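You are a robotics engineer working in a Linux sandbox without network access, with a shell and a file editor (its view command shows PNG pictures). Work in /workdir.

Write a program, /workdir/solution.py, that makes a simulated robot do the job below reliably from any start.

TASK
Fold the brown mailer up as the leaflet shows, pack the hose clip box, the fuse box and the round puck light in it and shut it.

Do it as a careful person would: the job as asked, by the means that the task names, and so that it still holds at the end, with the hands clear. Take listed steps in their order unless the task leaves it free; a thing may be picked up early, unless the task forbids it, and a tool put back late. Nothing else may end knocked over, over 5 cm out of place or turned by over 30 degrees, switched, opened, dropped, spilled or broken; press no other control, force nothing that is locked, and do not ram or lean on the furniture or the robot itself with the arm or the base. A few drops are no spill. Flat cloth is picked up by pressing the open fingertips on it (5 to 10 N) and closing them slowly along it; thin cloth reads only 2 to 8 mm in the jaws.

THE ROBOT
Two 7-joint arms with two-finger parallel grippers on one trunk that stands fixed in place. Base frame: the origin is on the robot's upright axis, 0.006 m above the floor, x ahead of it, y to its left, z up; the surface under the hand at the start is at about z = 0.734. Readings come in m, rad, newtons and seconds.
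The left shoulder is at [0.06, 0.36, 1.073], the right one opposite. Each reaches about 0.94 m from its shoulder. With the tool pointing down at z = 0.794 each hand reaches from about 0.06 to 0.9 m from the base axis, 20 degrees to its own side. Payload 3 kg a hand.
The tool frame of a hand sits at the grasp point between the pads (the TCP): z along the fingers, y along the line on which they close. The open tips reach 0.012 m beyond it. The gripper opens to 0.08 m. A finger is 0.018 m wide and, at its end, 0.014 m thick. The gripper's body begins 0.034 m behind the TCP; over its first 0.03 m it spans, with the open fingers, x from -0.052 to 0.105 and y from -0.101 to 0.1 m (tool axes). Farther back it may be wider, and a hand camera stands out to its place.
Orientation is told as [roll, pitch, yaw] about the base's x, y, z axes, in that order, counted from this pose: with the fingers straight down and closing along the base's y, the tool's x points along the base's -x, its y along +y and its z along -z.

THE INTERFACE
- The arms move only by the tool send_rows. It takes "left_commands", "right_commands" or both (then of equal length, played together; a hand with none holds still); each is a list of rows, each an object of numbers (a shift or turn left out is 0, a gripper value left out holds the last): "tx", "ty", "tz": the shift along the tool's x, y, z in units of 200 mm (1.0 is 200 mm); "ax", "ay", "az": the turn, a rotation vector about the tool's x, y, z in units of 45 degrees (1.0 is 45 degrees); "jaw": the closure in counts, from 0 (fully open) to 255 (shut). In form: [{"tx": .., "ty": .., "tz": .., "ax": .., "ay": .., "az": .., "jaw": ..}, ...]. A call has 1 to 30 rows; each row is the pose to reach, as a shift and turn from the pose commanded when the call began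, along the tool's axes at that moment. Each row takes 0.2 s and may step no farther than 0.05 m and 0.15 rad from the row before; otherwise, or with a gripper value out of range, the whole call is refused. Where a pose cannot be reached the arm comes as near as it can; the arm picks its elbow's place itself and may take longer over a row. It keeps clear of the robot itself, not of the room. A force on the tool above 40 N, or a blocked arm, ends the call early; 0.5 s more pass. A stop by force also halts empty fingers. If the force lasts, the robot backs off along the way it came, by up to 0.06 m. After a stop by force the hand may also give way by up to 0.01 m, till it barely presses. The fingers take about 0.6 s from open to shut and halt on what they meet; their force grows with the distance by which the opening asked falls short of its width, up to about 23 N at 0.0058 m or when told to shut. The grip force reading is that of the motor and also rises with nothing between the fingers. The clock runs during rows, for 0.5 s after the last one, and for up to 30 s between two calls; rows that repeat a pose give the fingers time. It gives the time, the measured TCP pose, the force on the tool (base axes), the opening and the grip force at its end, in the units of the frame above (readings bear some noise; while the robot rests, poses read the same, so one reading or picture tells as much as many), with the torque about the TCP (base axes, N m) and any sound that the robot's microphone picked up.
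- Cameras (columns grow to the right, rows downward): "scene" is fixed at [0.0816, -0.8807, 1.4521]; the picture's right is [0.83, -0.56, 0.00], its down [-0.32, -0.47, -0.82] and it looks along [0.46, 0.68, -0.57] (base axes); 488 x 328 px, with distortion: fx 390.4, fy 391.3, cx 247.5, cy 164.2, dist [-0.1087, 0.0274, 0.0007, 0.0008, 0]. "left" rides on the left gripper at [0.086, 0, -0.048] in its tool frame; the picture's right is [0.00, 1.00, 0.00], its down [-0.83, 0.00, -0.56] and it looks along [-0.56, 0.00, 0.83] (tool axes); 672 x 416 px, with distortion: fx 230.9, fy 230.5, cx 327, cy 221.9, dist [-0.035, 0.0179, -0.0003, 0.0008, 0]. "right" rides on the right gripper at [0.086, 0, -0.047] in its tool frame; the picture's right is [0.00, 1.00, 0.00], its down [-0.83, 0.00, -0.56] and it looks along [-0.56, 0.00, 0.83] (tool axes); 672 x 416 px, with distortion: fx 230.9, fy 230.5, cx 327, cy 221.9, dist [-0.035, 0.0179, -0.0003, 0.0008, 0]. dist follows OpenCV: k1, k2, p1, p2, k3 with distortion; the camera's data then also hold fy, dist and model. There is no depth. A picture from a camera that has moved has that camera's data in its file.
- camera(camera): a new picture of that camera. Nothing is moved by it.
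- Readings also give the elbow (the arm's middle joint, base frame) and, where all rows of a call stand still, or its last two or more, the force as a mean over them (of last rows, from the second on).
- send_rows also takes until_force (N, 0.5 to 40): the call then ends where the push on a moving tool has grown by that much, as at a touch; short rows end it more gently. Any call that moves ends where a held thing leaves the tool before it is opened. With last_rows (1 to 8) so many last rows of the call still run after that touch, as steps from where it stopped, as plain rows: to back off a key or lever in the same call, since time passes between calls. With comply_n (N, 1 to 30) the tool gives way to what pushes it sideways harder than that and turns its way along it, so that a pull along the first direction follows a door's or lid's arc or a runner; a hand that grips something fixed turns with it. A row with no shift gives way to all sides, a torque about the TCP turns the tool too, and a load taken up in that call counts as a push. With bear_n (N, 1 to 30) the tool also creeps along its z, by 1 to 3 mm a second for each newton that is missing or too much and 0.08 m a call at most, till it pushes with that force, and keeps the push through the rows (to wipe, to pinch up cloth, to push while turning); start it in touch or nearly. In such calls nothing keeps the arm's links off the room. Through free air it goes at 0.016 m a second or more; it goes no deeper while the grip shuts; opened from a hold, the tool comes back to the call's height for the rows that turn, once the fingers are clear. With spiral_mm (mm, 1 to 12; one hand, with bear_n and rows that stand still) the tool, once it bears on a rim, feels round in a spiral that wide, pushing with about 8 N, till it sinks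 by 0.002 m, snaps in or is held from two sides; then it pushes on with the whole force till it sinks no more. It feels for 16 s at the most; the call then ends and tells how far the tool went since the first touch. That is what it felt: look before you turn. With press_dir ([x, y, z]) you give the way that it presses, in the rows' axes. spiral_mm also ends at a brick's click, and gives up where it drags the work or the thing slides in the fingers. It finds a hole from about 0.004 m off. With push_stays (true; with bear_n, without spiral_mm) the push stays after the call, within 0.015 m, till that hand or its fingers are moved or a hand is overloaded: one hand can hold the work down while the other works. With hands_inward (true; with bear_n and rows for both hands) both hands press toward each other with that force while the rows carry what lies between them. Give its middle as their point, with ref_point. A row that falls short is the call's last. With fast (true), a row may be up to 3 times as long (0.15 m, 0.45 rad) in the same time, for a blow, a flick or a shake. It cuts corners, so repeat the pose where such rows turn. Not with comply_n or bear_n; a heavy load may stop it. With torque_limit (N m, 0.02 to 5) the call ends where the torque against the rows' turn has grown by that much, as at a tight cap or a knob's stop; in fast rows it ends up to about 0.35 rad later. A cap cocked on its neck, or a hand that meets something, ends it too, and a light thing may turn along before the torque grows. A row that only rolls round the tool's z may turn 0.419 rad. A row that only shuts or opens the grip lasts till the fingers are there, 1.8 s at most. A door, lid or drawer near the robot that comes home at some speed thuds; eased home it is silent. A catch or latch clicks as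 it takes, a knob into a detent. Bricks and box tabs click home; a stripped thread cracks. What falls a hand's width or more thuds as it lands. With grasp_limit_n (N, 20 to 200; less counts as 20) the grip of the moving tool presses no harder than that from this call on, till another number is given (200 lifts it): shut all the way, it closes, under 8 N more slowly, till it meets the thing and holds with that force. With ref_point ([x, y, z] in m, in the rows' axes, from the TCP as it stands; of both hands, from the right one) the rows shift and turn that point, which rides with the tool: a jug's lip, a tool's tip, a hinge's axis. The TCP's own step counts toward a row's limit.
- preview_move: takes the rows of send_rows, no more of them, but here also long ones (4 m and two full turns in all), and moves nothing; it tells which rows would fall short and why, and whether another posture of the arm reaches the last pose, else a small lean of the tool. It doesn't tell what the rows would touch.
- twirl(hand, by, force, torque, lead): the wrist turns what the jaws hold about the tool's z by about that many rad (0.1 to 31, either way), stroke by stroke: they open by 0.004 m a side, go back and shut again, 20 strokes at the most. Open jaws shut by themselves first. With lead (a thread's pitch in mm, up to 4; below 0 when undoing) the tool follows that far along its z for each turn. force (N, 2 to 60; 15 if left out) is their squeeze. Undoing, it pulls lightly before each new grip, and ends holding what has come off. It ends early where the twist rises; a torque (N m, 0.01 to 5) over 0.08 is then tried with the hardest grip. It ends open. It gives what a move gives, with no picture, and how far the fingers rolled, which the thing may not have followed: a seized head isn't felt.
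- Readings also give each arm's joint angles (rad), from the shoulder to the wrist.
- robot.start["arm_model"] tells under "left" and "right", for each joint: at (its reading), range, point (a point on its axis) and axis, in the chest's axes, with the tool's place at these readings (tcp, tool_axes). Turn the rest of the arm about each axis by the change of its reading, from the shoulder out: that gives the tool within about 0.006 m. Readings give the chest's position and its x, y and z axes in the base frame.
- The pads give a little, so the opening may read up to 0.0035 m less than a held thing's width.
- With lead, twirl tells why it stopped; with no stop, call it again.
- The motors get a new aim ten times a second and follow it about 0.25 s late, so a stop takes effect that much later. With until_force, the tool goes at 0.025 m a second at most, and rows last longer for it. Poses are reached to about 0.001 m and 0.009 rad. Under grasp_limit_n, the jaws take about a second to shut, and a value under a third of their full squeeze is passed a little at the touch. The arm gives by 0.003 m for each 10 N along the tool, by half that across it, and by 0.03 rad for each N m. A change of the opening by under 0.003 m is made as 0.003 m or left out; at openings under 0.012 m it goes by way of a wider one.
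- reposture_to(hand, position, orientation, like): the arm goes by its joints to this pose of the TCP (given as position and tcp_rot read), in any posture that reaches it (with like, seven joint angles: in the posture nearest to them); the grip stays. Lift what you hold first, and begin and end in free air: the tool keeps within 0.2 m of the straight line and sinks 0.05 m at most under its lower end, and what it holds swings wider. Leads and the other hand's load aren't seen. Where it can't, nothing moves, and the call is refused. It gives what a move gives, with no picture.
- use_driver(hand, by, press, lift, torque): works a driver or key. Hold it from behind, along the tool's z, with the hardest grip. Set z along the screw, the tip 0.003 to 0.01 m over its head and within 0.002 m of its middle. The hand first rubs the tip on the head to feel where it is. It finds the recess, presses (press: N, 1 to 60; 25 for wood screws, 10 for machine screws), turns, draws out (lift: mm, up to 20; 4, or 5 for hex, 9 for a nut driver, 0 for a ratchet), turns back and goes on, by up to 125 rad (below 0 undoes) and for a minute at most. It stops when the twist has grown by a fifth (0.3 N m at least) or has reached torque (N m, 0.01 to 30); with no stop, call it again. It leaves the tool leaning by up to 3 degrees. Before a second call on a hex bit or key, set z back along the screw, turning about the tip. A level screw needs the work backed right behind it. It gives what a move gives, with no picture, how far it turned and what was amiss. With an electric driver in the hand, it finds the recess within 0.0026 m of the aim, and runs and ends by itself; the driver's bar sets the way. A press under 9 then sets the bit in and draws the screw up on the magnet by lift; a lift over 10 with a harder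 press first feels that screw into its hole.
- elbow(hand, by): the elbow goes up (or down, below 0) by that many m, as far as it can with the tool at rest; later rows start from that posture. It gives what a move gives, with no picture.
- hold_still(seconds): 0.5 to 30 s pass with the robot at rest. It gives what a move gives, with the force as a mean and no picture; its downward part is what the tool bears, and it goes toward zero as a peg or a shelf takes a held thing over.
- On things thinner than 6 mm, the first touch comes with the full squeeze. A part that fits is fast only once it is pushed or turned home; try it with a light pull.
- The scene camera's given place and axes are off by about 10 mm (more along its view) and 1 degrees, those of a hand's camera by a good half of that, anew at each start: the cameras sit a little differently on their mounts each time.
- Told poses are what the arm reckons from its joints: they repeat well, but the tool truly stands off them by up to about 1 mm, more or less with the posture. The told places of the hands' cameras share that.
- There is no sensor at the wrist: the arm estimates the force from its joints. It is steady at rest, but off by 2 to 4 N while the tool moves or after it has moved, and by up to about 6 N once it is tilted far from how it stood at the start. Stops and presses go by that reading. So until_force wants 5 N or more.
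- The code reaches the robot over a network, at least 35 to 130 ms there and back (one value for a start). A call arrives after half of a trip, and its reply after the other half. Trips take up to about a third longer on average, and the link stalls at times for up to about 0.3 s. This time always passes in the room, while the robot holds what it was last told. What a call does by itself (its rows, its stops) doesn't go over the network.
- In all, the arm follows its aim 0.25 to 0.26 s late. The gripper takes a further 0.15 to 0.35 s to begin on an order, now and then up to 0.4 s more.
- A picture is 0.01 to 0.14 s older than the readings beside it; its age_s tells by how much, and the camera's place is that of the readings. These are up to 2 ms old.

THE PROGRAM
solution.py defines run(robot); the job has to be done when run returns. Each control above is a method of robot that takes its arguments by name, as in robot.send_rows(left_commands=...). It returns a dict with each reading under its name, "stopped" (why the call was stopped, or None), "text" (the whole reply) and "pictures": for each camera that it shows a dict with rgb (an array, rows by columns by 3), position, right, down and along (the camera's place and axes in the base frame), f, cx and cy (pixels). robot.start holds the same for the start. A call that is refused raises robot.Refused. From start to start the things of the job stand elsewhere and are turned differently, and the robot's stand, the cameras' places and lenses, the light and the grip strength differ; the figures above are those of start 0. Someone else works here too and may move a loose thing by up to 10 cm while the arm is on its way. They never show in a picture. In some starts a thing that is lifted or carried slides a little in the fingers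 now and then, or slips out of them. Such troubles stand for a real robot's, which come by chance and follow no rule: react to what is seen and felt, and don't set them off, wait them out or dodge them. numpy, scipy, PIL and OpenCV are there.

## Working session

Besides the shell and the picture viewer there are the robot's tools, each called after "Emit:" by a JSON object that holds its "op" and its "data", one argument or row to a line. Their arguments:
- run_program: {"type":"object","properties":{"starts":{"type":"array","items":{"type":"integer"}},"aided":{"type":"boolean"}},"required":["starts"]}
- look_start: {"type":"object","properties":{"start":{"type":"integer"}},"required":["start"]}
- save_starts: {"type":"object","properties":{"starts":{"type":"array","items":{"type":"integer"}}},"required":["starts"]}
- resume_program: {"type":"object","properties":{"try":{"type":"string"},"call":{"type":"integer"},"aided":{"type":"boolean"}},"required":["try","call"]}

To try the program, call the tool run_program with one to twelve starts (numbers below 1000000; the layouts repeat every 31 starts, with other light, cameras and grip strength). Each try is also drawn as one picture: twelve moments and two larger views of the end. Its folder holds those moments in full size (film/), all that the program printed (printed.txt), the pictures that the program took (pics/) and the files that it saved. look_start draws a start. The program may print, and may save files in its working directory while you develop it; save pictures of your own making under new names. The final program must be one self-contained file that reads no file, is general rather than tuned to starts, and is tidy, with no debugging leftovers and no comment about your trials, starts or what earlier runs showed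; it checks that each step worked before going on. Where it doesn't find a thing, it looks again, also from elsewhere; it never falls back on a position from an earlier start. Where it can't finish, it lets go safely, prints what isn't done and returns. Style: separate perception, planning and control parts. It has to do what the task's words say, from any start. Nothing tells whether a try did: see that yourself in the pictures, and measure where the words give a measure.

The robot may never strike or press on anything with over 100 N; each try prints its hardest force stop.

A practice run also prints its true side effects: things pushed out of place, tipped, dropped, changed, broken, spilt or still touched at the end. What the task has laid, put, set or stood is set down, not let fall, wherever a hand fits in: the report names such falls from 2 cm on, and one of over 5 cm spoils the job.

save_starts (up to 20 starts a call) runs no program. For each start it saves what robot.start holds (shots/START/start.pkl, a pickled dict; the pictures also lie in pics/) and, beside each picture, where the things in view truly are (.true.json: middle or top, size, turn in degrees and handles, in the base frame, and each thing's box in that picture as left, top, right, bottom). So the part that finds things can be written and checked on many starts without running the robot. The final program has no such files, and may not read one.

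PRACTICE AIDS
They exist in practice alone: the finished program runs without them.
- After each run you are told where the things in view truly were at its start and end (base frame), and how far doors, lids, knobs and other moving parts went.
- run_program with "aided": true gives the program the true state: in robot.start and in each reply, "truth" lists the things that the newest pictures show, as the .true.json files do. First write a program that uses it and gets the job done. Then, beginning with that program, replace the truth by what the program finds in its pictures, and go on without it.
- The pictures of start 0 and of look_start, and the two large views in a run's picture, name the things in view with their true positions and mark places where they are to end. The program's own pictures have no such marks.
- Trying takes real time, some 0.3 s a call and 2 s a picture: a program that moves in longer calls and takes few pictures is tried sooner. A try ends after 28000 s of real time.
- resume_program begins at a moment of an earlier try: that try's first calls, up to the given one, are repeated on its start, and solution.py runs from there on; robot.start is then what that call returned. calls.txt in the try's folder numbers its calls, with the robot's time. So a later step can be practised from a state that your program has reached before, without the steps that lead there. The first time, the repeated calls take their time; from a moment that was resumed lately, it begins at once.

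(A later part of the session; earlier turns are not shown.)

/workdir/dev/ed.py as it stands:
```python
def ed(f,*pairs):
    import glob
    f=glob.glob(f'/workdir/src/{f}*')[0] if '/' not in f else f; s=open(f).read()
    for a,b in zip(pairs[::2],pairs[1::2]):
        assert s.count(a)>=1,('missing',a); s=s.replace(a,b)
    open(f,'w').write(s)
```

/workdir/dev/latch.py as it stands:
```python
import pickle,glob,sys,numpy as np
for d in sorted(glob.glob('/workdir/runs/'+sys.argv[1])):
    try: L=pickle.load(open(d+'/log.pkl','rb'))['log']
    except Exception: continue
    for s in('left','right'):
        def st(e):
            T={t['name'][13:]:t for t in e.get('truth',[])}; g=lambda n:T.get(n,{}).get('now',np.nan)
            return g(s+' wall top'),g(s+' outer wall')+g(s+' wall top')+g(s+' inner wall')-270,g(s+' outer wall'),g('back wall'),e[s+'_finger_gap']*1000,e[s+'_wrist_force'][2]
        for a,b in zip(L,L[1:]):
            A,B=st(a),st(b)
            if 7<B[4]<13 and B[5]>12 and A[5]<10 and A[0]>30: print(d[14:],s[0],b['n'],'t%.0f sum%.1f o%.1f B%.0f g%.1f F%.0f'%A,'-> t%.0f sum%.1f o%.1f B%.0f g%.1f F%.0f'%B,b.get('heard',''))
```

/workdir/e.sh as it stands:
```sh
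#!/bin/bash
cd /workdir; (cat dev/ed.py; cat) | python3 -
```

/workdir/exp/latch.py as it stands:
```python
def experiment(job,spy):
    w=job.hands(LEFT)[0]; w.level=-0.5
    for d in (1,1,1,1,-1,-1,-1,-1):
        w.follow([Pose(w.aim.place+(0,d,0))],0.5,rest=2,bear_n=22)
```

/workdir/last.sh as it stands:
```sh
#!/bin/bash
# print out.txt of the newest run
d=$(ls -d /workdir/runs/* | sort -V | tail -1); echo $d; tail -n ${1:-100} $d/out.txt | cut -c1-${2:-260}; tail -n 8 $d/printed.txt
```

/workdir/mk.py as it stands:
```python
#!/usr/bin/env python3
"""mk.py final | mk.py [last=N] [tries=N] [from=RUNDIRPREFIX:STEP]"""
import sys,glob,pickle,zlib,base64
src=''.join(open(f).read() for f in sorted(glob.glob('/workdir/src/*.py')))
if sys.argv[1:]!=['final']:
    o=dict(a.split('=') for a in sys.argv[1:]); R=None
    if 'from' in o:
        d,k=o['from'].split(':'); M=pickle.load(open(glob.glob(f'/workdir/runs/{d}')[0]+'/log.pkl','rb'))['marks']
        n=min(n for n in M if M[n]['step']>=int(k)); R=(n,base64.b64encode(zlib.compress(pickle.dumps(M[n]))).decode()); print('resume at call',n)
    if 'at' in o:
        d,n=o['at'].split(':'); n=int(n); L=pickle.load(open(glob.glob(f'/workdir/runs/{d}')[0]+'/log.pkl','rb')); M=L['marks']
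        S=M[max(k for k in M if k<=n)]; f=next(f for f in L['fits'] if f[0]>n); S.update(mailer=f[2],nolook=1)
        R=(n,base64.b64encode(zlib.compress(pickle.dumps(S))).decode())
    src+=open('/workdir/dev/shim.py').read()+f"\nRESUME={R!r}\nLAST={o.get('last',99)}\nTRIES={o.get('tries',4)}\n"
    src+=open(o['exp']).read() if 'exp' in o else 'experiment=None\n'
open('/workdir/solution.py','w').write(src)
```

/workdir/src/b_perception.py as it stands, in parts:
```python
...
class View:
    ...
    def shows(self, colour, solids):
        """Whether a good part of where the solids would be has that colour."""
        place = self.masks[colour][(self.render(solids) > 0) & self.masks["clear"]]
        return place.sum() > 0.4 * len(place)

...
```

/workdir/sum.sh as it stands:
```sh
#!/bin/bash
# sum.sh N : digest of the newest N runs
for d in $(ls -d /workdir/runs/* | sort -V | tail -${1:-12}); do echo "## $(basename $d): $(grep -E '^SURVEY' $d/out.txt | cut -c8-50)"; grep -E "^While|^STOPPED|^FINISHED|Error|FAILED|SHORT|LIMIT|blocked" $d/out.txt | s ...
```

Emit:
{"op": "resume_program", "data": {
  "try": "073_start334",
  "call": 354,
  "aided": true
}}

```text
start 334: the program ran to its end; ended at 1067 s after 134 calls; force stops 0; side effects: none; picture: runs/074_start334/film.png
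truly, at the start (base frame, m): brown mailer middle [0.453, 0.071, 0.748], turned -108.0 degrees; hose clip box middle [0.664, -0.354, 0.756], turned -147.0 degrees; brown mailer inside top [0.457, 0.07, 0.75], turned -108.0 degrees; fuse box middle [0.762, 0.181, 0.756], turned 107.0 degrees; round puck light middle [0.464, 0.406, 0.756], turned 75.0 degrees; brown mailer right back ear middle [0.504, -0.082, 0.748], turned to 0.0 degrees (shut 90.0, open 0.0); brown mailer right lid wing middle [0.602, -0.102, 0.748], turned to 0.0 degrees (shut 90.0, open 0.0); brown mailer left inner wall middle [0.519, 0.272, 0.748], turned to 0.0 degrees (shut 90.0, open 0.0); brown mailer left wall top middle [0.507, 0.237, 0.748], turned to 0.0 degrees (shut 90.0, open 0.0); brown mailer right inner wall middle [0.387, -0.13, 0.748], turned to 0.0 degrees (shut 90.0, open 0.0); brown mailer right wall top middle [0.398, -0.095, 0.748], turned to 0.0 degrees (shut 90.0, open 0.0); brown mailer right outer wall middle [0.41, -0.06, 0.748], turned to 0.0 degrees (shut 90.0, open 0.0); brown mailer left outer wall middle [0.496, 0.201, 0.748], turned to 0.0 degrees (shut 90.0, open 0.0); brown mailer left back ear middle [0.585, 0.163, 0.748], turned to 0.0 degrees (shut 90.0, open 0.0); brown mailer back wall middle [0.546, 0.04, 0.748], turned to -0.0 degrees (shut 90.0, open 0.0); brown mailer lid middle [0.638, 0.01, 0.748], turned to -0.0 degrees (shut 90.0, open 0.0)
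truly, at the end (base frame, m): brown mailer middle [0.534, 0.004, 0.748], turned -92.0 degrees; hose clip box middle [0.69, -0.381, 0.756], turned -147.0 degrees; brown mailer inside top [0.538, 0.004, 0.75], turned -92.0 degrees; fuse box middle [0.78, 0.24, 0.756], turned 107.0 degrees; round puck light middle [0.464, 0.406, 0.756], turned 75.0 degrees; brown mailer tuck flap middle [0.576, 0.003, 0.969], turned to 18.4 degrees (shut 90.0, open 0.0); brown mailer right lid wing middle [0.588, -0.115, 0.879], turned to 0.1 degrees (shut 90.0, open 0.0); brown mailer left lid wing middle [0.598, 0.119, 0.879], turned to -0.1 degrees (shut 90.0, open 0.0); brown mailer lid middle [0.593, 0.002, 0.878], turned to 5.4 degrees (shut 90.0, open 0.0); brown mailer right wall top middle [0.529, -0.096, 0.816], turned to 88.1 degrees (shut 90.0, open 0.0); brown mailer left wall top middle [0.538, 0.105, 0.816], turned to 88.2 degrees (shut 90.0, open 0.0); brown mailer right outer wall middle [0.529, -0.099, 0.782], turned to 89.6 degrees (shut 90.0, open 0.0); brown mailer left outer wall middle [0.538, 0.108, 0.782], turned to 89.6 degrees (shut 90.0, open 0.0); brown mailer right inner wall middle [0.53, -0.092, 0.783], turned to 91.3 degrees (shut 90.0, open 0.0); brown mailer left inner wall middle [0.538, 0.101, 0.783], turned to 91.2 degrees (shut 90.0, open 0.0); brown mailer front wall middle [0.47, 0.007, 0.782], turned to 89.9 degrees (shut 90.0, open 0.0)
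truly, parts that move: brown mailer right back ear turns from 90 (shut) to 0 (open) degrees: 0 at the start, -18.5 to 144.3 on the way, 89.6 at the end; brown mailer right lid wing turns from 90 (shut) to 0 (open) degrees: 0 at the start, 0 to 0.1 on the way, 0.1 at the end; brown mailer left inner wall turns from 90 (shut) to 0 (open) degrees: 0 at the start, 0 to 134.4 on the way, 91.2 at the end; brown mailer left wall top turns from 90 (shut) to 0 (open) degrees: 0 at the start, 0 to 91.4 on the way, 88.2 at the end; brown mailer right inner wall turns from 90 (shut) to 0 (open) degrees: 0 at the start, 0 to 139.3 on the way, 91.3 at the end; brown mailer right wall top turns from 90 (shut) to 0 (open) degrees: 0 at the start, -0.1 to 91.6 on the way, 88.1 at the end; brown mailer right outer wall turns from 90 (shut) to 0 (open) degrees: 0 at the start, -0.2 to 90.4 on the way, 89.6 at the end; brown mailer left outer wall turns from 90 (shut) to 0 (open) degrees: 0 at the start, 0 to 90.4 on the way, 89.6 at the end
```

```bash
cd /workdir && ./last.sh 400 150 | sed 's/|M[^|]*|//' | grep -v "lift_away\|grip_card\|lead_round\|fold_ears\|latch+" | head -50; python3 dev/latch.py '074*'
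```

```text
/workdir/runs/074_start334
== 5 roll in the left wall @354
  [354] THING blue 0 None true [ 150.6 -377.3    9. ] 0
  [354] THING white 0 None true [-84.4 407.1   9. ] 0
  [354] THING red 0 None true [233.5 244.7   9. ] 0
  [361] SEE1  [545.7  -2.8  -0.5]  72/0.99
[362] grip_front_wall+5.follow R(-65 -78 53.8) F(-1 -3 0) g2.8  B=83 F=90
[363] roll_side+3.bear_down R(-64 -78 54.0) F(-4 -4 14) g3.1 
[364] roll_side+9.approach L(-13 160 137.9) F(-1 3 1) g70.0  Lbe=86 Lo=52 Lt=49
[365] roll_side+10.creep L(-11 83 71.8) F(-0 5 -1) g55.2  Lbe=90 Lfe=91 Lo=90
[366] roll_side+10.creep L(-11 81 64.0) F(-0 -0 3) g54.6  Lfe=89 Li=68 Lo=87 Lt=52
[367] roll_side+13.creep L(-11 90 42.9) F(-2 1 3) g30.2  Li=89 Lo=88 Lt=65
[368] roll_side+14.follow L(-12 98 43.0) F(-3 -2 0) g14.3  Li=105 Lt=69
[381] roll_side+19.set_gap L(-11 100 42.0) F(-2 -0 -2) g43.7 
[382] roll_side+20.rise L(-10 100 111.9) F(-1 -0 -2) g43.7 
[383] roll_side+21.travel L(-30 220 170.8) F(-2 -1 0) g43.7 
  [393] SEE2  [545.8  -2.6  -0.3]  282/1.00 Lo=90(90) Lt=89(88) Li=91(91)
== 6 fold in the right ears @393
  [400] SEE1  [545.7  -3.6  -0.5]  64/0.97
[401] grip_front_wall+5.follow R(-64 -25 54.7) F(-1 -3 4) g2.8 
[402] make_way+5.approach L(-27 423 340.1) F(-2 1 0) g79.5 
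[403] slide_by_wall+8.play R(-80 -22 54.5) F(-0 -2 2) g2.8 
[404] slide_by_wall+11.set_gap R(-80 -22 54.5) F(-0 -1 2) g45.1 
[405] slide_by_wall+12.travel R(-110 -23 133.9) F(-2 -2 2) g45.1 
  [411] SEE2  [530.5  -0.1   0. ]  273/1.00
  [416] SEE1  [529.6  -0.   -0.2]  73/0.97
[417] grip_front_wall+5.follow L(-64 78 53.9) F(-2 0 3) g2.8 
  [443] SEE4  [531.2   1.4  -0.4]  474/0.99 B=88(88) Rfe=88(88) Rbe=85(84)
== 7 set the back wall upright @443
== 8 roll in the right wall @443
  [450] SEE1  [530.    1.   -0.7]  79/1.00
[451] grip_front_wall+5.follow L(-65 78 54.5) F(-4 2 2) g2.8 
[452] roll_side+3.bear_down L(-64 78 54.2) F(-7 3 14) g3.1 
[453] roll_up+1.approach R(-32 -306 42.3) F(-2 -1 0) g66.1 
[454] roll_up+2.creep R(-31 -306 17.5) F(-2 -2 3) g66.1 
[455] roll_up+3.find_table R(-31 -306 12.2) F(-1 -3 2) g66.1  stopped in row 11 (right hand): TOUCH
[456] roll_up+5.follow R(-30 -293 12.3) F(-1 -9 2) g64.4 
[457] roll_up+6.follow R(-30 -270 64.6) F(-1 -10 6) g64.4  Ri=32 Rt=16
[458] roll_up+7.follow R(-31 -301 12.8) F(-1 -2 1) g66.1  Ri=11 Rt=2
[459] roll_up+8.follow R(-30 -248 68.4) F(-1 -4 2) g65.5  Ri=52 Ro=2 Rt=17
[460] roll_up+9.follow R(-11 -214 65.7) F(-2 -5 4) g65.8  Ri=87 Ro=-0 Rt=15
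[461] roll_up+10.follow R(-12 -86 85.0) F(-2 -5 2) g65.8  Rbe=89 Ri=88 Ro=83 Rt=13
[462] roll_side+13.creep R(-12 -89 42.2) F(-1 -1 2) g30.2  Rfe=90 Ri=139 Ro=90
[463] roll_side+14.follow R(-13 -96 42.7) F(-2 6 0) g17.1  Ri=131 Rt=36
[476] roll_side+19.set_gap R(-11 -100 41.8) F(-1 -3 0) g43.7 
[477] roll_side+20.rise R(-11 -100 111.4) F(-1 -2 -1) g43.7 
[478] roll_side+21.travel R(-29 -220 170.7) F(-2 -1 1) g43.7  B=89
  [488] SEE2  [534.4   4.3  -2.3]  265/1.00 Ro=90(90) Rt=89(88) Ri=91(91)
FINISHED
074_start334 l 376 t77 sum0.1 o89.8 B85 g9.5 F9 -> t87 sum0.0 o89.6 B88 g10.1 F23 click, click
074_start334 r 471 t77 sum-0.1 o89.8 Bnan g9.5 F8 -> t86 sum0.1 o89.7 Bnan g10.1 F21 click, click
```

```bash
cd /workdir && ./e.sh <<'E'
ed('c','(8.1, 8.4, 8.7, 9.0, 9.3, 9.6)','(8.7, 9.6, 8.1, 9.2, 8.4, 7.5)')
E
./mk.py tries=3
```

```text
(no output)
```

Emit:
{"op": "run_program", "data": {
  "starts": [337,338,340,318,311,313],
  "aided": true
}}

```text
start 337: the program ran to its end; ended at 1702 s after 822 calls; force stops 2, the hardest at 40 N; side effects: none; picture: runs/075_start337/film.png
truly, at the start (base frame, m): brown mailer middle [0.539, -0.057, 0.734], turned -38.0 degrees; hose clip box middle [0.382, -0.392, 0.742], turned 51.0 degrees; brown mailer inside top [0.541, -0.054, 0.735], turned -38.0 degrees; fuse box middle [0.412, 0.187, 0.741], turned -5.0 degrees; round puck light middle [0.42, 0.31, 0.741], turned -160.0 degrees; brown mailer left lid wing middle [0.565, 0.169, 0.734], turned to 0.0 degrees (shut 90.0, open 0.0); brown mailer left back ear middle [0.496, 0.098, 0.734], turned to 0.0 degrees (shut 90.0, open 0.0); brown mailer lid middle [0.657, 0.097, 0.734], turned to -0.0 degrees (shut 90.0, open 0.0); brown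 mailer left wall top middle [0.4, 0.049, 0.734], turned to 0.0 degrees (shut 90.0, open 0.0); brown mailer left inner wall middle [0.371, 0.072, 0.734], turned to 0.0 degrees (shut 90.0, open 0.0); brown mailer right front ear middle [0.582, -0.212, 0.734], turned to -0.0 degrees (shut 90.0, open 0.0); brown mailer tuck flap middle [0.714, 0.17, 0.734], turned to -0.0 degrees (shut 90.0, open 0.0); brown mailer left outer wall middle [0.43, 0.027, 0.734], turned to 0.0 degrees (shut 90.0, open 0.0); brown mailer back wall middle [0.599, 0.021, 0.734], turned to -0.0 degrees (shut 90.0, open 0.0); mailer leaflet middle [0.714, -0.466, 0.865], turned -88.0 degrees; brown mailer front wall middle [0.479, -0.135, 0.734], turned to 0.0 degrees (shut 90.0, open 0.0)
truly, at the end (base frame, m): brown mailer middle [0.51, 0.005, 0.734], turned 2.0 degrees; brown mailer left wall top middle [0.41, 0.001, 0.802], turned to 88.2 degrees (shut 90.0, open 0.0); brown mailer lid middle [0.51, 0.005, 0.799], turned to 91.1 degrees (shut 90.0, open 0.0); brown mailer back wall middle [0.507, 0.068, 0.768], turned to 91.1 degrees (shut 90.0, open 0.0); brown mailer front wall middle [0.512, -0.06, 0.767], turned to 89.3 degrees (shut 90.0, open 0.0); brown mailer left lid wing middle [0.419, 0.002, 0.774], turned to 92.2 degrees (shut 90.0, open 0.0); brown mailer left inner wall middle [0.414, 0.001, 0.768], turned to 91.2 degrees (shut 90.0, open 0.0); brown mailer left outer wall middle [0.406, 0.001, 0.768], turned to 89.6 degrees (shut 90.0, open 0.0); brown mailer right wall top middle [0.61, 0.008, 0.802], turned to 88.0 degrees (shut 90.0, open 0.0); brown mailer right inner wall middle [0.606, 0.008, 0.768], turned to 91.4 degrees (shut 90.0, open 0.0); brown mailer right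 outer wall middle [0.613, 0.009, 0.768], turned to 89.6 degrees (shut 90.0, open 0.0)
truly, parts that move: brown mailer left lid wing turns from 90 (shut) to 0 (open) degrees: 0 at the start, 0 to 158.8 on the way, 92.2 at the end; brown mailer left back ear turns from 90 (shut) to 0 (open) degrees: 0 at the start, -18.5 to 145.1 on the way, 89.6 at the end; brown mailer lid turns from 90 (shut) to 0 (open) degrees: -0 at the start, -1.3 to 91.1 on the way, 91.1 at the end; brown mailer left wall top turns from 90 (shut) to 0 (open) degrees: 0 at the start, 0 to 91.8 on the way, 88.2 at the end; brown mailer left inner wall turns from 90 (shut) to 0 (open) degrees: 0 at the start, 0 to 132.4 on the way, 91.2 at the end; brown mailer right front ear turns from 90 (shut) to 0 (open) degrees: -0 at the start, -21.3 to 151.2 on the way, 89.6 at the end; brown mailer tuck flap turns from 90 (shut) to 0 (open) degrees: -0 at the start, -0 to 108.8 on the way, 88.6 at the end; brown mailer left outer wall turns from 90 (shut) to 0 (open) degrees: 0 at the start, 0 to 90.4 on the way, 89.6 at the end

start 338: the program ran to its end; ended at 1189 s after 568 calls; force stops 0; side effects: none; picture: runs/075_start338/film.png
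truly, at the start (base frame, m): brown mailer middle [0.526, -0.032, 0.736], turned -101.0 degrees; hose clip box middle [0.478, -0.439, 0.744], turned -144.0 degrees; brown mailer inside top [0.529, -0.033, 0.738], turned -101.0 degrees; fuse box middle [0.591, 0.331, 0.744], turned 15.0 degrees; round puck light middle [0.397, 0.3, 0.744], turned 126.0 degrees; brown mailer right wall top middle [0.493, -0.204, 0.736], turned to 0.0 degrees (shut 90.0, open 0.0); brown mailer right outer wall middle [0.5, -0.167, 0.736], turned to 0.0 degrees (shut 90.0, open 0.0); brown mailer right inner wall middle [0.486, -0.24, 0.736], turned to 0.0 degrees (shut 90.0, open 0.0); brown mailer right back ear middle [0.596, -0.177, 0.736], turned to 0.0 degrees (shut 90.0, open 0.0); brown mailer left inner wall middle [0.565, 0.175, 0.736], turned to 0.0 degrees (shut 90.0, open 0.0); brown mailer right front ear middle [0.406, -0.141, 0.736], turned to -0.0 degrees (shut 90.0, open 0.0); brown mailer left wall top middle [0.558, 0.139, 0.736], turned to 0.0 degrees (shut 90.0, open 0.0); brown mailer left front ear middle [0.455, 0.112, 0.736], turned to -0.0 degrees (shut 90.0, open 0.0); brown mailer left outer wall middle [0.551, 0.103, 0.736], turned to 0.0 degrees (shut 90.0, open 0.0); brown mailer right lid wing middle [0.695, -0.185, 0.736], turned to 0.0 degrees (shut 90.0, open 0.0); brown mailer back wall middle [0.622, -0.051, 0.736], turned to -0.0 degrees (shut 90.0, open 0.0)
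truly, at the end (base frame, m): brown mailer middle [0.51, 0.005, 0.736], turned 0.0 degrees; brown mailer left wall top middle [0.41, 0.006, 0.805], turned to 87.5 degrees (shut 90.0, open 0.0); brown mailer lid middle [0.51, 0.006, 0.802], turned to 91.2 degrees (shut 90.0, open 0.0); brown mailer front wall middle [0.51, -0.059, 0.77], turned to 89.3 degrees (shut 90.0, open 0.0); brown mailer back wall middle [0.511, 0.069, 0.771], turned to 90.9 degrees (shut 90.0, open 0.0); brown mailer tuck flap middle [0.51, -0.056, 0.769], turned to 88.4 degrees (shut 90.0, open 0.0); brown mailer left lid wing middle [0.419, 0.006, 0.777], turned to 91.2 degrees (shut 90.0, open 0.0); brown mailer right wall top middle [0.61, 0.005, 0.805], turned to 87.9 degrees (shut 90.0, open 0.0); brown mailer left outer wall middle [0.407, 0.006, 0.771], turned to 89.6 degrees (shut 90.0, open 0.0); brown mailer right inner wall middle [0.607, 0.005, 0.771], turned to 91.5 degrees (shut 90.0, open 0.0); brown mailer right outer wall middle [0.614, 0.005, 0.771], turned to 89.6 degrees (shut 90.0, open 0.0)
truly, parts that move: brown mailer right wall top turns from 90 (shut) to 0 (open) degrees: 0 at the start, -0.1 to 91.5 on the way, 87.9 at the end; brown mailer right outer wall turns from 90 (shut) to 0 (open) degrees: 0 at the start, -0.2 to 90.4 on the way, 89.6 at the end; brown mailer right inner wall turns from 90 (shut) to 0 (open) degrees: 0 at the start, 0 to 138.9 on the way, 91.5 at the end; brown mailer right back ear turns from 90 (shut) to 0 (open) degrees: 0 at the start, -19 to 146.1 on the way, 89.6 at the end; brown mailer left inner wall turns from 90 (shut) to 0 (open) degrees: 0 at the start, 0 to 134.1 on the way, 91.9 at the end; brown mailer right front ear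 turns from 90 (shut) to 0 (open) degrees: -0 at the start, -20.6 to 153.6 on the way, 89.6 at the end; brown mailer left wall top turns from 90 (shut) to 0 (open) degrees: 0 at the start, 0 to 91.1 on the way, 87.5 at the end; brown mailer left front ear turns from 90 (shut) to 0 (open) degrees: -0 at the start, -20.6 to 151.9 on the way, 89.6 at the end

start 340: the program ran to its end; ended at 1185 s after 562 calls; force stops 0; side effects: none; picture: runs/075_start340/film.png
truly, at the start (base frame, m): brown mailer middle [0.546, 0.085, 0.739], turned 179.0 degrees; hose clip box middle [0.635, -0.34, 0.747], turned 5.0 degrees; brown mailer inside top [0.545, 0.081, 0.74], turned 179.0 degrees; fuse box middle [0.398, 0.379, 0.746], turned 39.0 degrees; round puck light middle [0.623, 0.331, 0.746], turned 43.0 degrees; brown mailer left lid wing middle [0.66, -0.112, 0.739], turned to 0.0 degrees (shut 90.0, open 0.0); brown mailer lid middle [0.543, -0.11, 0.739], turned to -0.0 degrees (shut 90.0, open 0.0); brown mailer tuck flap middle [0.542, -0.202, 0.739], turned to -0.0 degrees (shut 90.0, open 0.0); brown mailer left back ear middle [0.673, -0.014, 0.739], turned to 0.0 degrees (shut 90.0, open 0.0); brown mailer back wall middle [0.544, -0.013, 0.739], turned to -0.0 degrees (shut 90.0, open 0.0); brown mailer right lid wing middle [0.425, -0.109, 0.739], turned to 0.0 degrees (shut 90.0, open 0.0); brown mailer left outer wall middle [0.683, 0.083, 0.739], turned to 0.0 degrees (shut 90.0, open 0.0); brown mailer front wall middle [0.547, 0.183, 0.739], turned to 0.0 degrees (shut 90.0, open 0.0); mailer leaflet middle [0.893, -0.337, 0.87], turned -88.0 degrees; brown mailer left wall top middle [0.72, 0.083, 0.739], turned to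 0.0 degrees (shut 90.0, open 0.0); brown mailer right back ear middle [0.416, -0.01, 0.739], turned to 0.0 degrees (shut 90.0, open 0.0)
truly, at the end (base frame, m): brown mailer middle [0.512, 0.003, 0.739], turned 0.0 degrees; brown mailer left wall top middle [0.412, 0.004, 0.807], turned to 87.6 degrees (shut 90.0, open 0.0); brown mailer lid middle [0.512, 0.003, 0.805], turned to 91.2 degrees (shut 90.0, open 0.0); brown mailer front wall middle [0.511, -0.061, 0.773], turned to 89.3 degrees (shut 90.0, open 0.0); brown mailer back wall middle [0.512, 0.066, 0.773], turned to 90.9 degrees (shut 90.0, open 0.0); brown mailer tuck flap middle [0.511, -0.058, 0.772], turned to 88.4 degrees (shut 90.0, open 0.0); brown mailer left lid wing middle [0.421, 0.004, 0.779], turned to 92.9 degrees (shut 90.0, open 0.0); brown mailer left inner wall middle [0.415, 0.004, 0.774], turned to 91.7 degrees (shut 90.0, open 0.0); brown mailer left outer wall middle [0.408, 0.004, 0.773], turned to 89.6 degrees (shut 90.0, open 0.0); brown mailer right wall top middle [0.612, 0.002, 0.807], turned to 87.9 degrees (shut 90.0, open 0.0); brown mailer right inner wall middle [0.608, 0.002, 0.774], turned to 91.5 degrees (shut 90.0, open 0.0); brown mailer right outer wall middle [0.615, 0.002, 0.773], turned to 89.6 degrees (shut 90.0, open 0.0)
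truly, parts that move: brown mailer left lid wing turns from 90 (shut) to 0 (open) degrees: 0 at the start, -0.1 to 160.1 on the way, 92.9 at the end; brown mailer lid turns from 90 (shut) to 0 (open) degrees: -0 at the start, -1.5 to 91.2 on the way, 91.2 at the end; brown mailer tuck flap turns from 90 (shut) to 0 (open) degrees: -0 at the start, -0 to 110.9 on the way, 88.4 at the end; brown mailer left back ear turns from 90 (shut) to 0 (open) degrees: 0 at the start, -21.6 to 144.1 on the way, 89.6 at the end; brown mailer back wall turns from 90 (shut) to 0 (open) degrees: -0 at the start, -0 to 145.5 on the way, 90.9 at the end; brown mailer right lid wing turns from 90 (shut) to 0 (open) degrees: 0 at the start, 0 to 158.1 on the way, 92 at the end; brown mailer left outer wall turns from 90 (shut) to 0 (open) degrees: 0 at the start, 0 to 90.4 on the way, 89.6 at the end; brown mailer front wall turns from 90 (shut) to 0 (open) degrees: 0 at the start, 0 to 142.7 on the way, 89.3 at the end

start 318: the program ran to its end; ended at 1256 s after 599 calls; force stops 0; side effects: none; picture: runs/075_start318/film.png
truly, at the start (base frame, m): brown mailer middle [0.459, 0.024, 0.75], turned -94.0 degrees; hose clip box middle [0.568, -0.336, 0.758], turned -102.0 degrees; brown mailer inside top [0.463, 0.024, 0.751], turned -94.0 degrees; fuse box middle [0.518, 0.345, 0.757], turned -89.0 degrees; round puck light middle [0.598, 0.283, 0.757], turned -36.0 degrees; brown mailer right back ear middle [0.547, -0.11, 0.75], turned to 0.0 degrees (shut 90.0, open 0.0); brown mailer right outer wall middle [0.45, -0.113, 0.75], turned to 0.0 degrees (shut 90.0, open 0.0); brown mailer right wall top middle [0.447, -0.15, 0.75], turned to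 0.0 degrees (shut 90.0, open 0.0); brown mailer right lid wing middle [0.646, -0.106, 0.75], turned to 0.0 degrees (shut 90.0, open 0.0); brown mailer right inner wall middle [0.445, -0.187, 0.75], turned to 0.0 degrees (shut 90.0, open 0.0); brown mailer back wall middle [0.557, 0.018, 0.75], turned to -0.0 degrees (shut 90.0, open 0.0); brown mailer left inner wall middle [0.473, 0.236, 0.75], turned to 0.0 degrees (shut 90.0, open 0.0); brown mailer left wall top middle [0.47, 0.199, 0.75], turned to 0.0 degrees (shut 90.0, open 0.0); brown mailer left back ear middle [0.564, 0.147, 0.75], turned to 0.0 degrees (shut 90.0, open 0.0); brown mailer left outer wall middle [0.468, 0.162, 0.75], turned to 0.0 degrees (shut 90.0, open 0.0); brown mailer lid middle [0.653, 0.012, 0.75], turned to -0.0 degrees (shut 90.0, open 0.0)
truly, at the end (base frame, m): brown mailer middle [0.509, -0.002, 0.75], turned 0.0 degrees; brown mailer left wall top middle [0.409, -0.003, 0.818], turned to 87.7 degrees (shut 90.0, open 0.0); brown mailer lid middle [0.509, -0.001, 0.816], turned to 91.3 degrees (shut 90.0, open 0.0); brown mailer back wall middle [0.509, 0.061, 0.784], turned to 90.8 degrees (shut 90.0, open 0.0); brown mailer front wall middle [0.51, -0.066, 0.784], turned to 89.3 degrees (shut 90.0, open 0.0); brown mailer tuck flap middle [0.51, -0.063, 0.783], turned to 88.3 degrees (shut 90.0, open 0.0); brown mailer left lid wing middle [0.419, -0.002, 0.79], turned to 94.4 degrees (shut 90.0, open 0.0); brown mailer right wall top middle [0.609, -0.002, 0.818], turned to 87.7 degrees (shut 90.0, open 0.0); brown mailer left inner wall middle [0.413, -0.003, 0.785], turned to 91.7 degrees (shut 90.0, open 0.0); brown mailer left outer wall middle [0.406, -0.003, 0.784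], turned to 89.6 degrees (shut 90.0, open 0.0); brown mailer right inner wall middle [0.606, -0.002, 0.785], turned to 91.7 degrees (shut 90.0, open 0.0); brown mailer right outer wall middle [0.613, -0.002, 0.784], turned to 89.6 degrees (shut 90.0, open 0.0)
truly, parts that move: brown mailer right back ear turns from 90 (shut) to 0 (open) degrees: 0 at the start, -16.3 to 147.1 on the way, 89.6 at the end; brown mailer right outer wall turns from 90 (shut) to 0 (open) degrees: 0 at the start, -0.2 to 90.4 on the way, 89.6 at the end; brown mailer right wall top turns from 90 (shut) to 0 (open) degrees: 0 at the start, -0.1 to 91.1 on the way, 87.7 at the end; brown mailer right lid wing turns from 90 (shut) to 0 (open) degrees: 0 at the start, 0 to 162.5 on the way, 94.5 at the end; brown mailer right inner wall turns from 90 (shut) to 0 (open) degrees: 0 at the start, 0 to 137.4 on the way, 91.7 at the end; brown mailer back wall turns from 90 (shut) to 0 (open) degrees: -0 at the start, -0 to 143.4 on the way, 90.8 at the end; brown mailer left inner wall turns from 90 (shut) to 0 (open) degrees: 0 at the start, 0 to 133.6 on the way, 91.7 at the end; brown mailer left wall top turns from 90 (shut) to 0 (open) degrees: 0 at the start, 0 to 91.2 on the way, 87.7 at the end

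start 311: the program ran to its end; ended at 1289 s after 619 calls; force stops 0; side effects: none; picture: runs/075_start311/film.png
truly, at the start (base frame, m): brown mailer middle [0.536, 0.004, 0.741], turned -104.0 degrees; hose clip box middle [0.611, -0.31, 0.749], turned -92.0 degrees; brown mailer inside top [0.54, 0.003, 0.743], turned -104.0 degrees; fuse box middle [0.677, 0.407, 0.749], turned -2.0 degrees; round puck light middle [0.707, 0.194, 0.749], turned 58.0 degrees; brown mailer right inner wall middle [0.484, -0.201, 0.741], turned to 0.0 degrees (shut 90.0, open 0.0); brown mailer right wall top middle [0.493, -0.165, 0.741], turned to 0.0 degrees (shut 90.0, open 0.0); brown mailer left inner wall middle [0.587, 0.21, 0.741], turned to 0.0 degrees (shut 90.0, open 0.0); brown mailer right outer wall middle [0.502, -0.129, 0.741], turned to 0.0 degrees (shut 90.0, open 0.0); brown mailer left wall top middle [0.578, 0.174, 0.741], turned to 0.0 degrees (shut 90.0, open 0.0); brown mailer left front ear middle [0.473, 0.153, 0.741], turned to -0.0 degrees (shut 90.0, open 0.0); brown mailer right back ear middle [0.598, -0.144, 0.741], turned to 0.0 degrees (shut 90.0, open 0.0); brown mailer right front ear middle [0.411, -0.097, 0.741], turned to -0.0 degrees (shut 90.0, open 0.0); brown mailer left outer wall middle [0.569, 0.138, 0.741], turned to 0.0 degrees (shut 90.0, open 0.0); brown mailer right lid wing middle [0.697, -0.157, 0.741], turned to 0.0 degrees (shut 90.0, open 0.0); brown mailer back wall middle [0.631, -0.02, 0.741], turned to -0.0 degrees (shut 90.0, open 0.0)
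truly, at the end (base frame, m): brown mailer middle [0.511, 0.005, 0.741], turned 1.0 degrees; brown mailer left wall top middle [0.411, 0.002, 0.809], turned to 88.0 degrees (shut 90.0, open 0.0); brown mailer lid middle [0.511, 0.005, 0.807], turned to 91.5 degrees (shut 90.0, open 0.0); brown mailer front wall middle [0.512, -0.06, 0.775], turned to 89.3 degrees (shut 90.0, open 0.0); brown mailer back wall middle [0.51, 0.068, 0.775], turned to 90.7 degrees (shut 90.0, open 0.0); brown mailer tuck flap middle [0.512, -0.057, 0.774], turned to 88.1 degrees (shut 90.0, open 0.0); brown mailer left lid wing middle [0.42, 0.004, 0.781], turned to 92.8 degrees (shut 90.0, open 0.0); brown mailer left inner wall middle [0.415, 0.003, 0.776], turned to 91.4 degrees (shut 90.0, open 0.0); brown mailer left outer wall middle [0.407, 0.002, 0.775], turned to 89.6 degrees (shut 90.0, open 0.0); brown mailer right wall top middle [0.611, 0.007, 0.809], turned to 87.5 degrees (shut 90.0, open 0.0); brown mailer right inner wall middle [0.607, 0.007, 0.776], turned to 91.8 degrees (shut 90.0, open 0.0); brown mailer right outer wall middle [0.614, 0.007, 0.775], turned to 89.6 degrees (shut 90.0, open 0.0)
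truly, parts that move: brown mailer right inner wall turns from 90 (shut) to 0 (open) degrees: 0 at the start, 0 to 140.7 on the way, 91.8 at the end; brown mailer right wall top turns from 90 (shut) to 0 (open) degrees: 0 at the start, -0.2 to 91.7 on the way, 87.5 at the end; brown mailer left inner wall turns from 90 (shut) to 0 (open) degrees: 0 at the start, 0 to 124.8 on the way, 91.4 at the end; brown mailer right outer wall turns from 90 (shut) to 0 (open) degrees: 0 at the start, 0 to 90.4 on the way, 89.6 at the end; brown mailer left wall top turns from 90 (shut) to 0 (open) degrees: 0 at the start, 0 to 90.4 on the way, 88 at the end; brown mailer left front ear turns from 90 (shut) to 0 (open) degrees: -0 at the start, -20.9 to 150.6 on the way, 89.6 at the end; brown mailer right back ear turns from 90 (shut) to 0 (open) degrees: 0 at the start, -17.7 to 147.7 on the way, 89.6 at the end; brown mailer right front ear turns from 90 (shut) to 0 (open) degrees: -0 at the start, -20.9 to 151.1 on the way, 89.6 at the end

start 313: the program ran to its end; ended at 1250 s after 594 calls; force stops 0; side effects: none; picture: runs/075_start313/film.png
truly, at the start (base frame, m): brown mailer middle [0.608, 0.047, 0.732], turned 132.0 degrees; hose clip box middle [0.652, -0.318, 0.74], turned -123.0 degrees; brown mailer inside top [0.605, 0.045, 0.733], turned 132.0 degrees; fuse box middle [0.457, 0.369, 0.739], turned -98.0 degrees; round puck light middle [0.713, 0.295, 0.739], turned -78.0 degrees; brown mailer left lid wing middle [0.543, -0.171, 0.732], turned to 0.0 degrees (shut 90.0, open 0.0); brown mailer left back ear middle [0.623, -0.113, 0.732], turned to 0.0 degrees (shut 90.0, open 0.0); brown mailer lid middle [0.464, -0.084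, 0.732], turned to 0.0 degrees (shut 90.0, open 0.0); brown mailer back wall middle [0.535, -0.019, 0.732], turned to -0.0 degrees (shut 90.0, open 0.0); brown mailer tuck flap middle [0.396, -0.146, 0.732], turned to -0.0 degrees (shut 90.0, open 0.0); brown mailer left outer wall middle [0.701, -0.054, 0.732], turned to 0.0 degrees (shut 90.0, open 0.0); brown mailer left wall top middle [0.726, -0.082, 0.732], turned to 0.0 degrees (shut 90.0, open 0.0); brown mailer right front ear middle [0.592, 0.208, 0.732], turned to -0.0 degrees (shut 90.0, open 0.0); brown mailer left inner wall middle [0.751, -0.109, 0.732], turned to 0.0 degrees (shut 90.0, open 0.0); brown mailer right inner wall middle [0.465, 0.204, 0.732], turned to 0.0 degrees (shut 90.0, open 0.0); brown mailer right wall top middle [0.49, 0.177, 0.732], turned to 0.0 degrees (shut 90.0, open 0.0)
truly, at the end (base frame, m): brown mailer middle [0.514, -0.008, 0.732], turned 1.0 degrees; brown mailer left wall top middle [0.414, -0.009, 0.8], turned to 89.4 degrees (shut 90.0, open 0.0); brown mailer lid middle [0.514, -0.008, 0.797], turned to 91.1 degrees (shut 90.0, open 0.0); brown mailer front wall middle [0.515, -0.072, 0.765], turned to 89.3 degrees (shut 90.0, open 0.0); brown mailer back wall middle [0.513, 0.055, 0.766], turned to 91.1 degrees (shut 90.0, open 0.0); brown mailer tuck flap middle [0.515, -0.069, 0.764], turned to 88.6 degrees (shut 90.0, open 0.0); brown mailer left lid wing middle [0.424, -0.009, 0.772], turned to 93.4 degrees (shut 90.0, open 0.0); brown mailer left outer wall middle [0.411, -0.009, 0.766], turned to 89.6 degrees (shut 90.0, open 0.0); brown mailer right wall top middle [0.614, -0.007, 0.8], turned to 88.1 degrees (shut 90.0, open 0.0); brown mailer right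 inner wall middle [0.611, -0.007, 0.766], turned to 91.2 degrees (shut 90.0, open 0.0); brown mailer right outer wall middle [0.618, -0.007, 0.766], turned to 89.6 degrees (shut 90.0, open 0.0)
truly, parts that move: brown mailer left lid wing turns from 90 (shut) to 0 (open) degrees: 0 at the start, -0.2 to 160.5 on the way, 93.4 at the end; brown mailer left back ear turns from 90 (shut) to 0 (open) degrees: 0 at the start, -21.8 to 143.4 on the way, 89.6 at the end; brown mailer lid turns from 90 (shut) to 0 (open) degrees: 0 at the start, -2.4 to 91.1 on the way, 91.1 at the end; brown mailer back wall turns from 90 (shut) to 0 (open) degrees: -0 at the start, -0 to 145.6 on the way, 91.1 at the end; brown mailer tuck flap turns from 90 (shut) to 0 (open) degrees: -0 at the start, -0 to 109.4 on the way, 88.6 at the end; brown mailer left outer wall turns from 90 (shut) to 0 (open) degrees: 0 at the start, 0 to 90.4 on the way, 89.6 at the end; brown mailer left wall top turns from 90 (shut) to 0 (open) degrees: 0 at the start, 0 to 91.7 on the way, 89.4 at the end; brown mailer right front ear turns from 90 (shut) to 0 (open) degrees: -0 at the start, -25.5 to 154.1 on the way, 89.6 at the end
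```

```bash
cd /workdir; ./sum.sh 6 200; python3 dev/latch.py '075*' | cut -c10-
```

```text
## 075_start311: [536.3   4.6 -14.1] 740.1 |M -0 -1 -1 y0| [
While trying to roll in the left wall: the left hand met something
While trying to pack the hose clip box: the hose clip box is not between the fingers
FINISHED
## 075_start313: [ 608.1   48.4 -137.6] 731.4 |M 1 1 -1 y-0|
FINISHED
## 075_start318: [460.6  24.1  -3.8] 748.9 |M -2 -0 -0 y-0| 
FINISHED
## 075_start337: [539.5 -57.7  52.4] 732.5 |M 0 1 -0 y-0| [ 
[71] slide_flat+5.approach R(-78 -178 89.9) F(-0 -1 1) g0.0 |M 2 1 -0 y1| stopped in row 15 (right hand): LIMIT 40 N
[88] slide_flat+5.approach R(-78 -177 54.8) F(-0 -0 0) g10.1 |M 1 0 -0 y1| stopped in row 15 (right hand): LIMIT 40 N
While making room: the right hand met something
While making room: the right hand met something
While making room: the right hand met something
While making room: the right hand met something
While making room: the right hand touched down above the table
While making room: the right hand touched down above the table
## 075_start338: [525.6 -32.1 -10.8] 735.0 |M 0 0 -0 y-0| [-
FINISHED
## 075_start340: [543.9  85.7 -91. ] 738.2 |M 1 2 -1 y-0| [ 
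While making room: the round puck light slipped from the fingers
FINISHED
311 l 302 t68 sum0.1 o90.1 B84 g9.1 F9 -> t68 sum0.3 o90.3 B84 g9.1 F24 
311 l 314 t78 sum0.0 o89.8 B84 g9.6 F9 -> t83 sum0.1 o89.7 B88 g9.6 F21 click, click
311 r 410 t72 sum0.0 o89.9 Bnan g9.4 F6 -> t81 sum0.3 o90.0 Bnan g9.6 F22 click, click
313 l 298 t80 sum0.0 o89.7 B88 g9.6 F4 -> t90 sum-0.5 o89.6 B88 g9.9 F23 
313 r 392 t74 sum-0.1 o89.8 Bnan g9.5 F8 -> t84 sum0.2 o89.9 Bnan g10.1 F20 click, click
318 l 290 t77 sum0.0 o89.8 B84 g9.5 F8 -> t82 sum0.4 o90.0 B88 g10.1 F22 click, click
318 r 385 t73 sum0.0 o89.9 Bnan g9.4 F7 -> t82 sum0.4 o90.1 Bnan g9.7 F22 click, click
337 l 467 t68 sum0.1 o90.2 B84 g9.1 F9 -> t68 sum0.2 o90.3 B84 g9.1 F24 
337 l 480 t80 sum0.0 o89.7 B87 g9.6 F8 -> t84 sum0.6 o90.2 B88 g10.1 F21 
337 r 587 t80 sum0.0 o89.7 Bnan g10.3 F8 -> t89 sum0.6 o90.2 Bnan g10.6 F22 
338 r 371 t77 sum0.1 o89.8 Bnan g9.4 F9 -> t85 sum0.0 o89.7 Bnan g10.1 F22 click, click
340 l 260 t68 sum0.1 o90.1 B84 g9.1 F8 -> t68 sum0.3 o90.3 B84 g9.1 F22 
340 l 272 t75 sum-0.1 o89.8 B84 g9.5 F8 -> t83 sum0.0 o89.7 B88 g9.9 F20 click, click
340 r 367 t73 sum0.4 o90.3 Bnan g9.5 F6 -> t82 sum0.7 o90.4 Bnan g9.9 F20 click, click
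```

```bash
cd /workdir && sed -n '1,/== 1 ease/p' runs/075_start337/out.txt | grep -v "lift_away\|carry\|pick+\|SHOWS\|set_down+3\| L(" | cut -c1-150; grep -B7 -A0 "^While.*roll" runs/075_start311/out.txt | cut -c1-170
```

```text
[11] survey+10.approach R(21 -0 35.9) F(1 -1 -0) g0.0 |M 2 3 0 y-1|
[12] survey+11.feel_level R(20 -0 15.6) F(-1 -1 2) g0.0 |M 2 3 0 y-1|
[13] survey+11.feel_level R(21 -0 15.2) F(-0 -0 2) g0.0 |M 2 3 0 y-1| stopped in row 5 (right hand): TOUCH
SURVEY [539.5 -57.7  52.4] 732.5 |M 0 1 -0 y-0| [ 1.3  3.4 -6.5 -0.3 -0.1 -0.2] [  5.9  -1.4 -14.1  -0.2   0.3   0.3] sites [470.  20.   0.] [450.  40
== 0 raise the front wall @25
  [44] SEE2  [539.7 -58.   52.5] |M 0 1 -0 y-0| 288/0.99
  [63] SEE2  [539.5 -57.7  52.5] |M 0 1 -0 y-0| 291/0.99
[71] slide_flat+5.approach R(-78 -178 89.9) F(-0 -1 1) g0.0 |M 2 1 -0 y1| stopped in row 15 (right hand): LIMIT 40 N
While making room: stopped in row 15 (right hand): the force on the tool passed its limit at 40 N (the readings are from after the stop); the commande
  [80] SEE2  [540.8 -57.   53.1] |M 0 1 -0 y-0| 287/0.99
[88] slide_flat+5.approach R(-78 -177 54.8) F(-0 -0 0) g10.1 |M 1 0 -0 y1| stopped in row 15 (right hand): LIMIT 40 N
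While making room: stopped in row 15 (right hand): the force on the tool passed its limit at 40 N (the readings are from after the stop); the commande
  [98] SEE2  [541.6 -56.3  53.6] |M -0 1 -0 y0| 288/0.99
[105] slide_flat+5.approach R(-79 -177 43.7) F(-0 -0 -0) g0.0 |M -0 1 -0 y0|
[106] slide_flat+6.creep R(-79 -178 38.4) F(-0 0 -0) g0.0 |M -0 1 -0 y0| stopped in row 4 (right hand): TOUCH
[107] slide_flat+6.creep R(-78 -177 34.0) F(0 -0 0) g0.0 |M 0 -0 -0 y0| stopped in row 4 (right hand): TOUCH
While making room: the right hand met something
  [116] SEE2  [542.1 -56.3  53.8] |M 0 0 -0 y0| 285/0.99
[124] slide_flat+5.approach R(-79 -178 43.1) F(-0 -0 1) g0.0 |M 0 0 -0 y0|
[125] slide_flat+6.creep R(-78 -178 36.0) F(-1 -1 0) g0.0 |M 0 0 -0 y0| stopped in row 4 (right hand): TOUCH
[126] slide_flat+6.creep R(-79 -178 33.3) F(-0 -1 0) g0.0 |M 0 0 -0 y0| stopped in row 4 (right hand): TOUCH
While making room: the right hand met something
  [135] SEE2  [542.3 -56.1  53.9] |M -0 0 -0 y0| 287/0.99
[143] slide_flat+5.approach R(-79 -177 43.2) F(-0 -0 -0) g0.0 |M -0 0 -0 y0|
[144] slide_flat+6.creep R(-78 -179 32.2) F(-0 -1 0) g0.0 |M 1 1 -0 y0| stopped in row 5 (right hand): TOUCH
[145] slide_flat+6.creep R(-79 -178 26.5) F(-0 -1 1) g0.0 |M 1 1 -0 y0| stopped in row 4 (right hand): TOUCH
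While making room: the right hand met something
  [154] SEE2  [542.6 -55.7  54.1] |M 0 1 -0 y-0| 289/0.99
[162] slide_flat+5.approach R(-78 -178 43.0) F(-1 -0 1) g0.0 |M 0 1 -0 y-0|
[163] slide_flat+6.creep R(-79 -179 27.7) F(-0 0 1) g0.0 |M 0 1 -0 y-0| stopped in row 6 (right hand): TOUCH
[164] slide_flat+6.creep R(-78 -177 24.6) F(-0 0 1) g0.0 |M 0 1 -0 y-0| stopped in row 3 (right hand): TOUCH
While making room: the right hand met something
  [173] SEE2  [542.8 -55.6  54.1] |M -0 1 -0 y-0| 290/0.99
[181] slide_flat+5.approach R(-79 -178 43.8) F(-1 -1 -0) g0.0 |M -0 1 -0 y-0|
[182] slide_flat+6.creep R(-78 -179 23.1) F(0 -0 -0) g0.0 |M -0 1 -0 y-0| stopped in row 6 (right hand): TOUCH
[183] slide_flat+6.creep R(-79 -177 17.9) F(-1 -1 2) g0.0 |M 1 0 -0 y-0|
[184] slide_flat+8.find_table R(-79 -177 14.9) F(-0 0 2) g0.0 |M 1 0 -0 y-0| stopped in row 7 (right hand): TOUCH
While making room: the right hand touched down above the table
  [193] SEE2  [543.2 -55.5  54.3] |M 0 0 -0 y-0| 290/0.99
[201] slide_flat+5.approach R(-79 -177 42.7) F(-1 -1 -0) g0.0 |M 0 0 -0 y-0|
[202] slide_flat+6.creep R(-79 -178 18.5) F(-1 0 0) g0.0 |M 0 0 -0 y-0|
[203] slide_flat+8.find_table R(-78 -178 15.2) F(-1 -1 -0) g0.0 |M 0 0 -0 y-0| stopped in row 8 (right hand): TOUCH
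While making room: the right hand touched down above the table
  [212] SEE2  [543.3 -55.5  54.4] |M 0 1 -0 y-0| 291/0.99
[220] slide_flat+5.approach R(-79 -177 42.9) F(-0 -0 -0) g0.0 |M 0 1 -0 y-0|
[221] slide_flat+6.creep R(-78 -178 18.2) F(0 -0 1) g0.0 |M 0 1 -0 y-0|
[222] slide_flat+8.find_table R(-78 -178 14.4) F(0 0 -0) g0.0 |M 0 1 -0 y-0| stopped in row 9 (right hand): TOUCH
While making room: the right hand touched down above the table
  [231] SEE2  [543.2 -55.5  54.3] |M 0 0 -0 y-0| 288/0.99
[235] pin+2.approach R(33 -67 123.8) F(-1 0 0) g79.9 |M 0 0 -0 y-0|
[236] pin+2.approach R(32 -68 51.1) F(-1 -0 -0) g79.9 |M 0 0 -0 y-0|
[237] pin+3.creep R(33 -68 20.7) F(-1 0 0) g79.9 |M 0 0 -0 y-0|
[238] pin+4.feel_level R(33 -68 17.0) F(-1 0 0) g79.9 |M 0 0 -0 y-0| stopped in row 10 (right hand): TOUCH
[239] pin+5.bear_down R(34 -69 16.8) F(-7 2 19) g79.7 |M 0 0 -0 y-0|
  [240] SEE1  [544.2 -55.3  54.5] |M -0 1 -0 y-0| 97/0.99
While trying to raise the front wall: a hand fell short of its aim
While trying to withdraw: a hand fell short of its aim
  [252] SEE2  [543.6 -54.8  54.3] |M 0 1 -0 y-0| 290/0.99 F=0(0)
[260] slide_flat+5.approach R(-78 -178 43.2) F(-2 -1 0) g0.0 |M 0 1 -0 y-0|
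[261] slide_flat+6.creep R(-79 -178 17.5) F(-0 -0 1) g0.0 |M 0 1 -0 y-0|
[262] slide_flat+8.find_table R(-79 -178 14.4) F(0 0 0) g0.0 |M 0 1 -0 y-0| stopped in row 9 (right hand): TOUCH
While making room: the right hand touched down above the table
  [271] SEE2  [543.3 -54.7  54.3] |M 0 1 -0 y-0| 287/0.99
[279] slide_flat+5.approach R(-78 -178 43.3) F(-1 -1 1) g0.0 |M 0 1 -0 y-0|
[280] slide_flat+6.creep R(-78 -178 17.8) F(-0 0 0) g0.0 |M 0 1 -0 y-0|
[281] slide_flat+8.find_table R(-78 -178 12.1) F(-1 -1 1) g0.0 |M 0 1 -0 y-0| stopped in row 13 (right hand): TOUCH
[282] slide_flat+9.follow R(-78 -177 13.2) F(-0 -1 -0) g0.0 |M 0 1 -0 y-0|
  [293] SEE2  [463.6  19.3   1.1] |M -1 1 -0 y-0| 310/0.99
[296] pin+2.approach R(32 -67 50.9) F(1 -1 -0) g79.9 |M -1 1 -0 y-0|
[297] pin+3.creep R(32 -68 21.5) F(0 -1 1) g79.9 |M -1 1 -0 y-0|
[298] pin+4.feel_level R(33 -68 17.0) F(-1 -0 1) g79.9 |M -1 1 -0 y-0| stopped in row 10 (right hand): TOUCH
[299] pin+5.bear_down R(33 -68 16.7) F(-7 -4 19) g79.9 |M -1 1 -0 y-0|
  [300] SEE1  [463.4  18.6   1.1] |M -0 1 -0 y-0| 99/1.00
  [318] SEE2  [466.9  20.2   0.8] |M -1 1 -0 y0| 257/0.92 F=84(84) Lfe=-1(-8) Rfe=-0(-8)
== 1 ease the tuck's crease @318
[261] roll_up+6.follow L(-30 270 64.9) F(1 6 3) g65.0 |M -0 -1 -1 y-0| Li=34 Lt=14
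[262] roll_up+7.follow L(-30 301 13.1) F(-1 0 3) g66.0 |M -0 -0 -1 y-0| Li=12 Lt=-0
[263] roll_up+8.follow L(-31 249 68.6) F(-1 1 1) g65.8 |M -0 -0 -1 y-0| Li=55 Lo=2 Lt=14
[264] roll_up+9.follow L(-12 213 66.1) F(-0 2 3) g65.8 |M 1 -1 -1 y-1| Li=91 Lo=0 Lt=12
[265] roll_up+10.follow L(-12 85 86.5) F(-1 3 3) g66.3 |M -0 -0 -1 y-0| B=81 Lbe=87 Lfe=89 Li=58 Lo=78 Lt=3
[266] roll_side+13.creep L(-12 86 86.2) F(-2 2 7) g62.9 |M -0 -0 -1 y-0| stopped in row 4 (left hand): TOUCH
[267] roll_side+13.creep L(-12 85 86.6) F(-3 1 6) g62.7 |M -0 -0 -1 y-0| stopped in row 4 (left hand): TOUCH
While trying to roll in the left wall: the left hand met something
```

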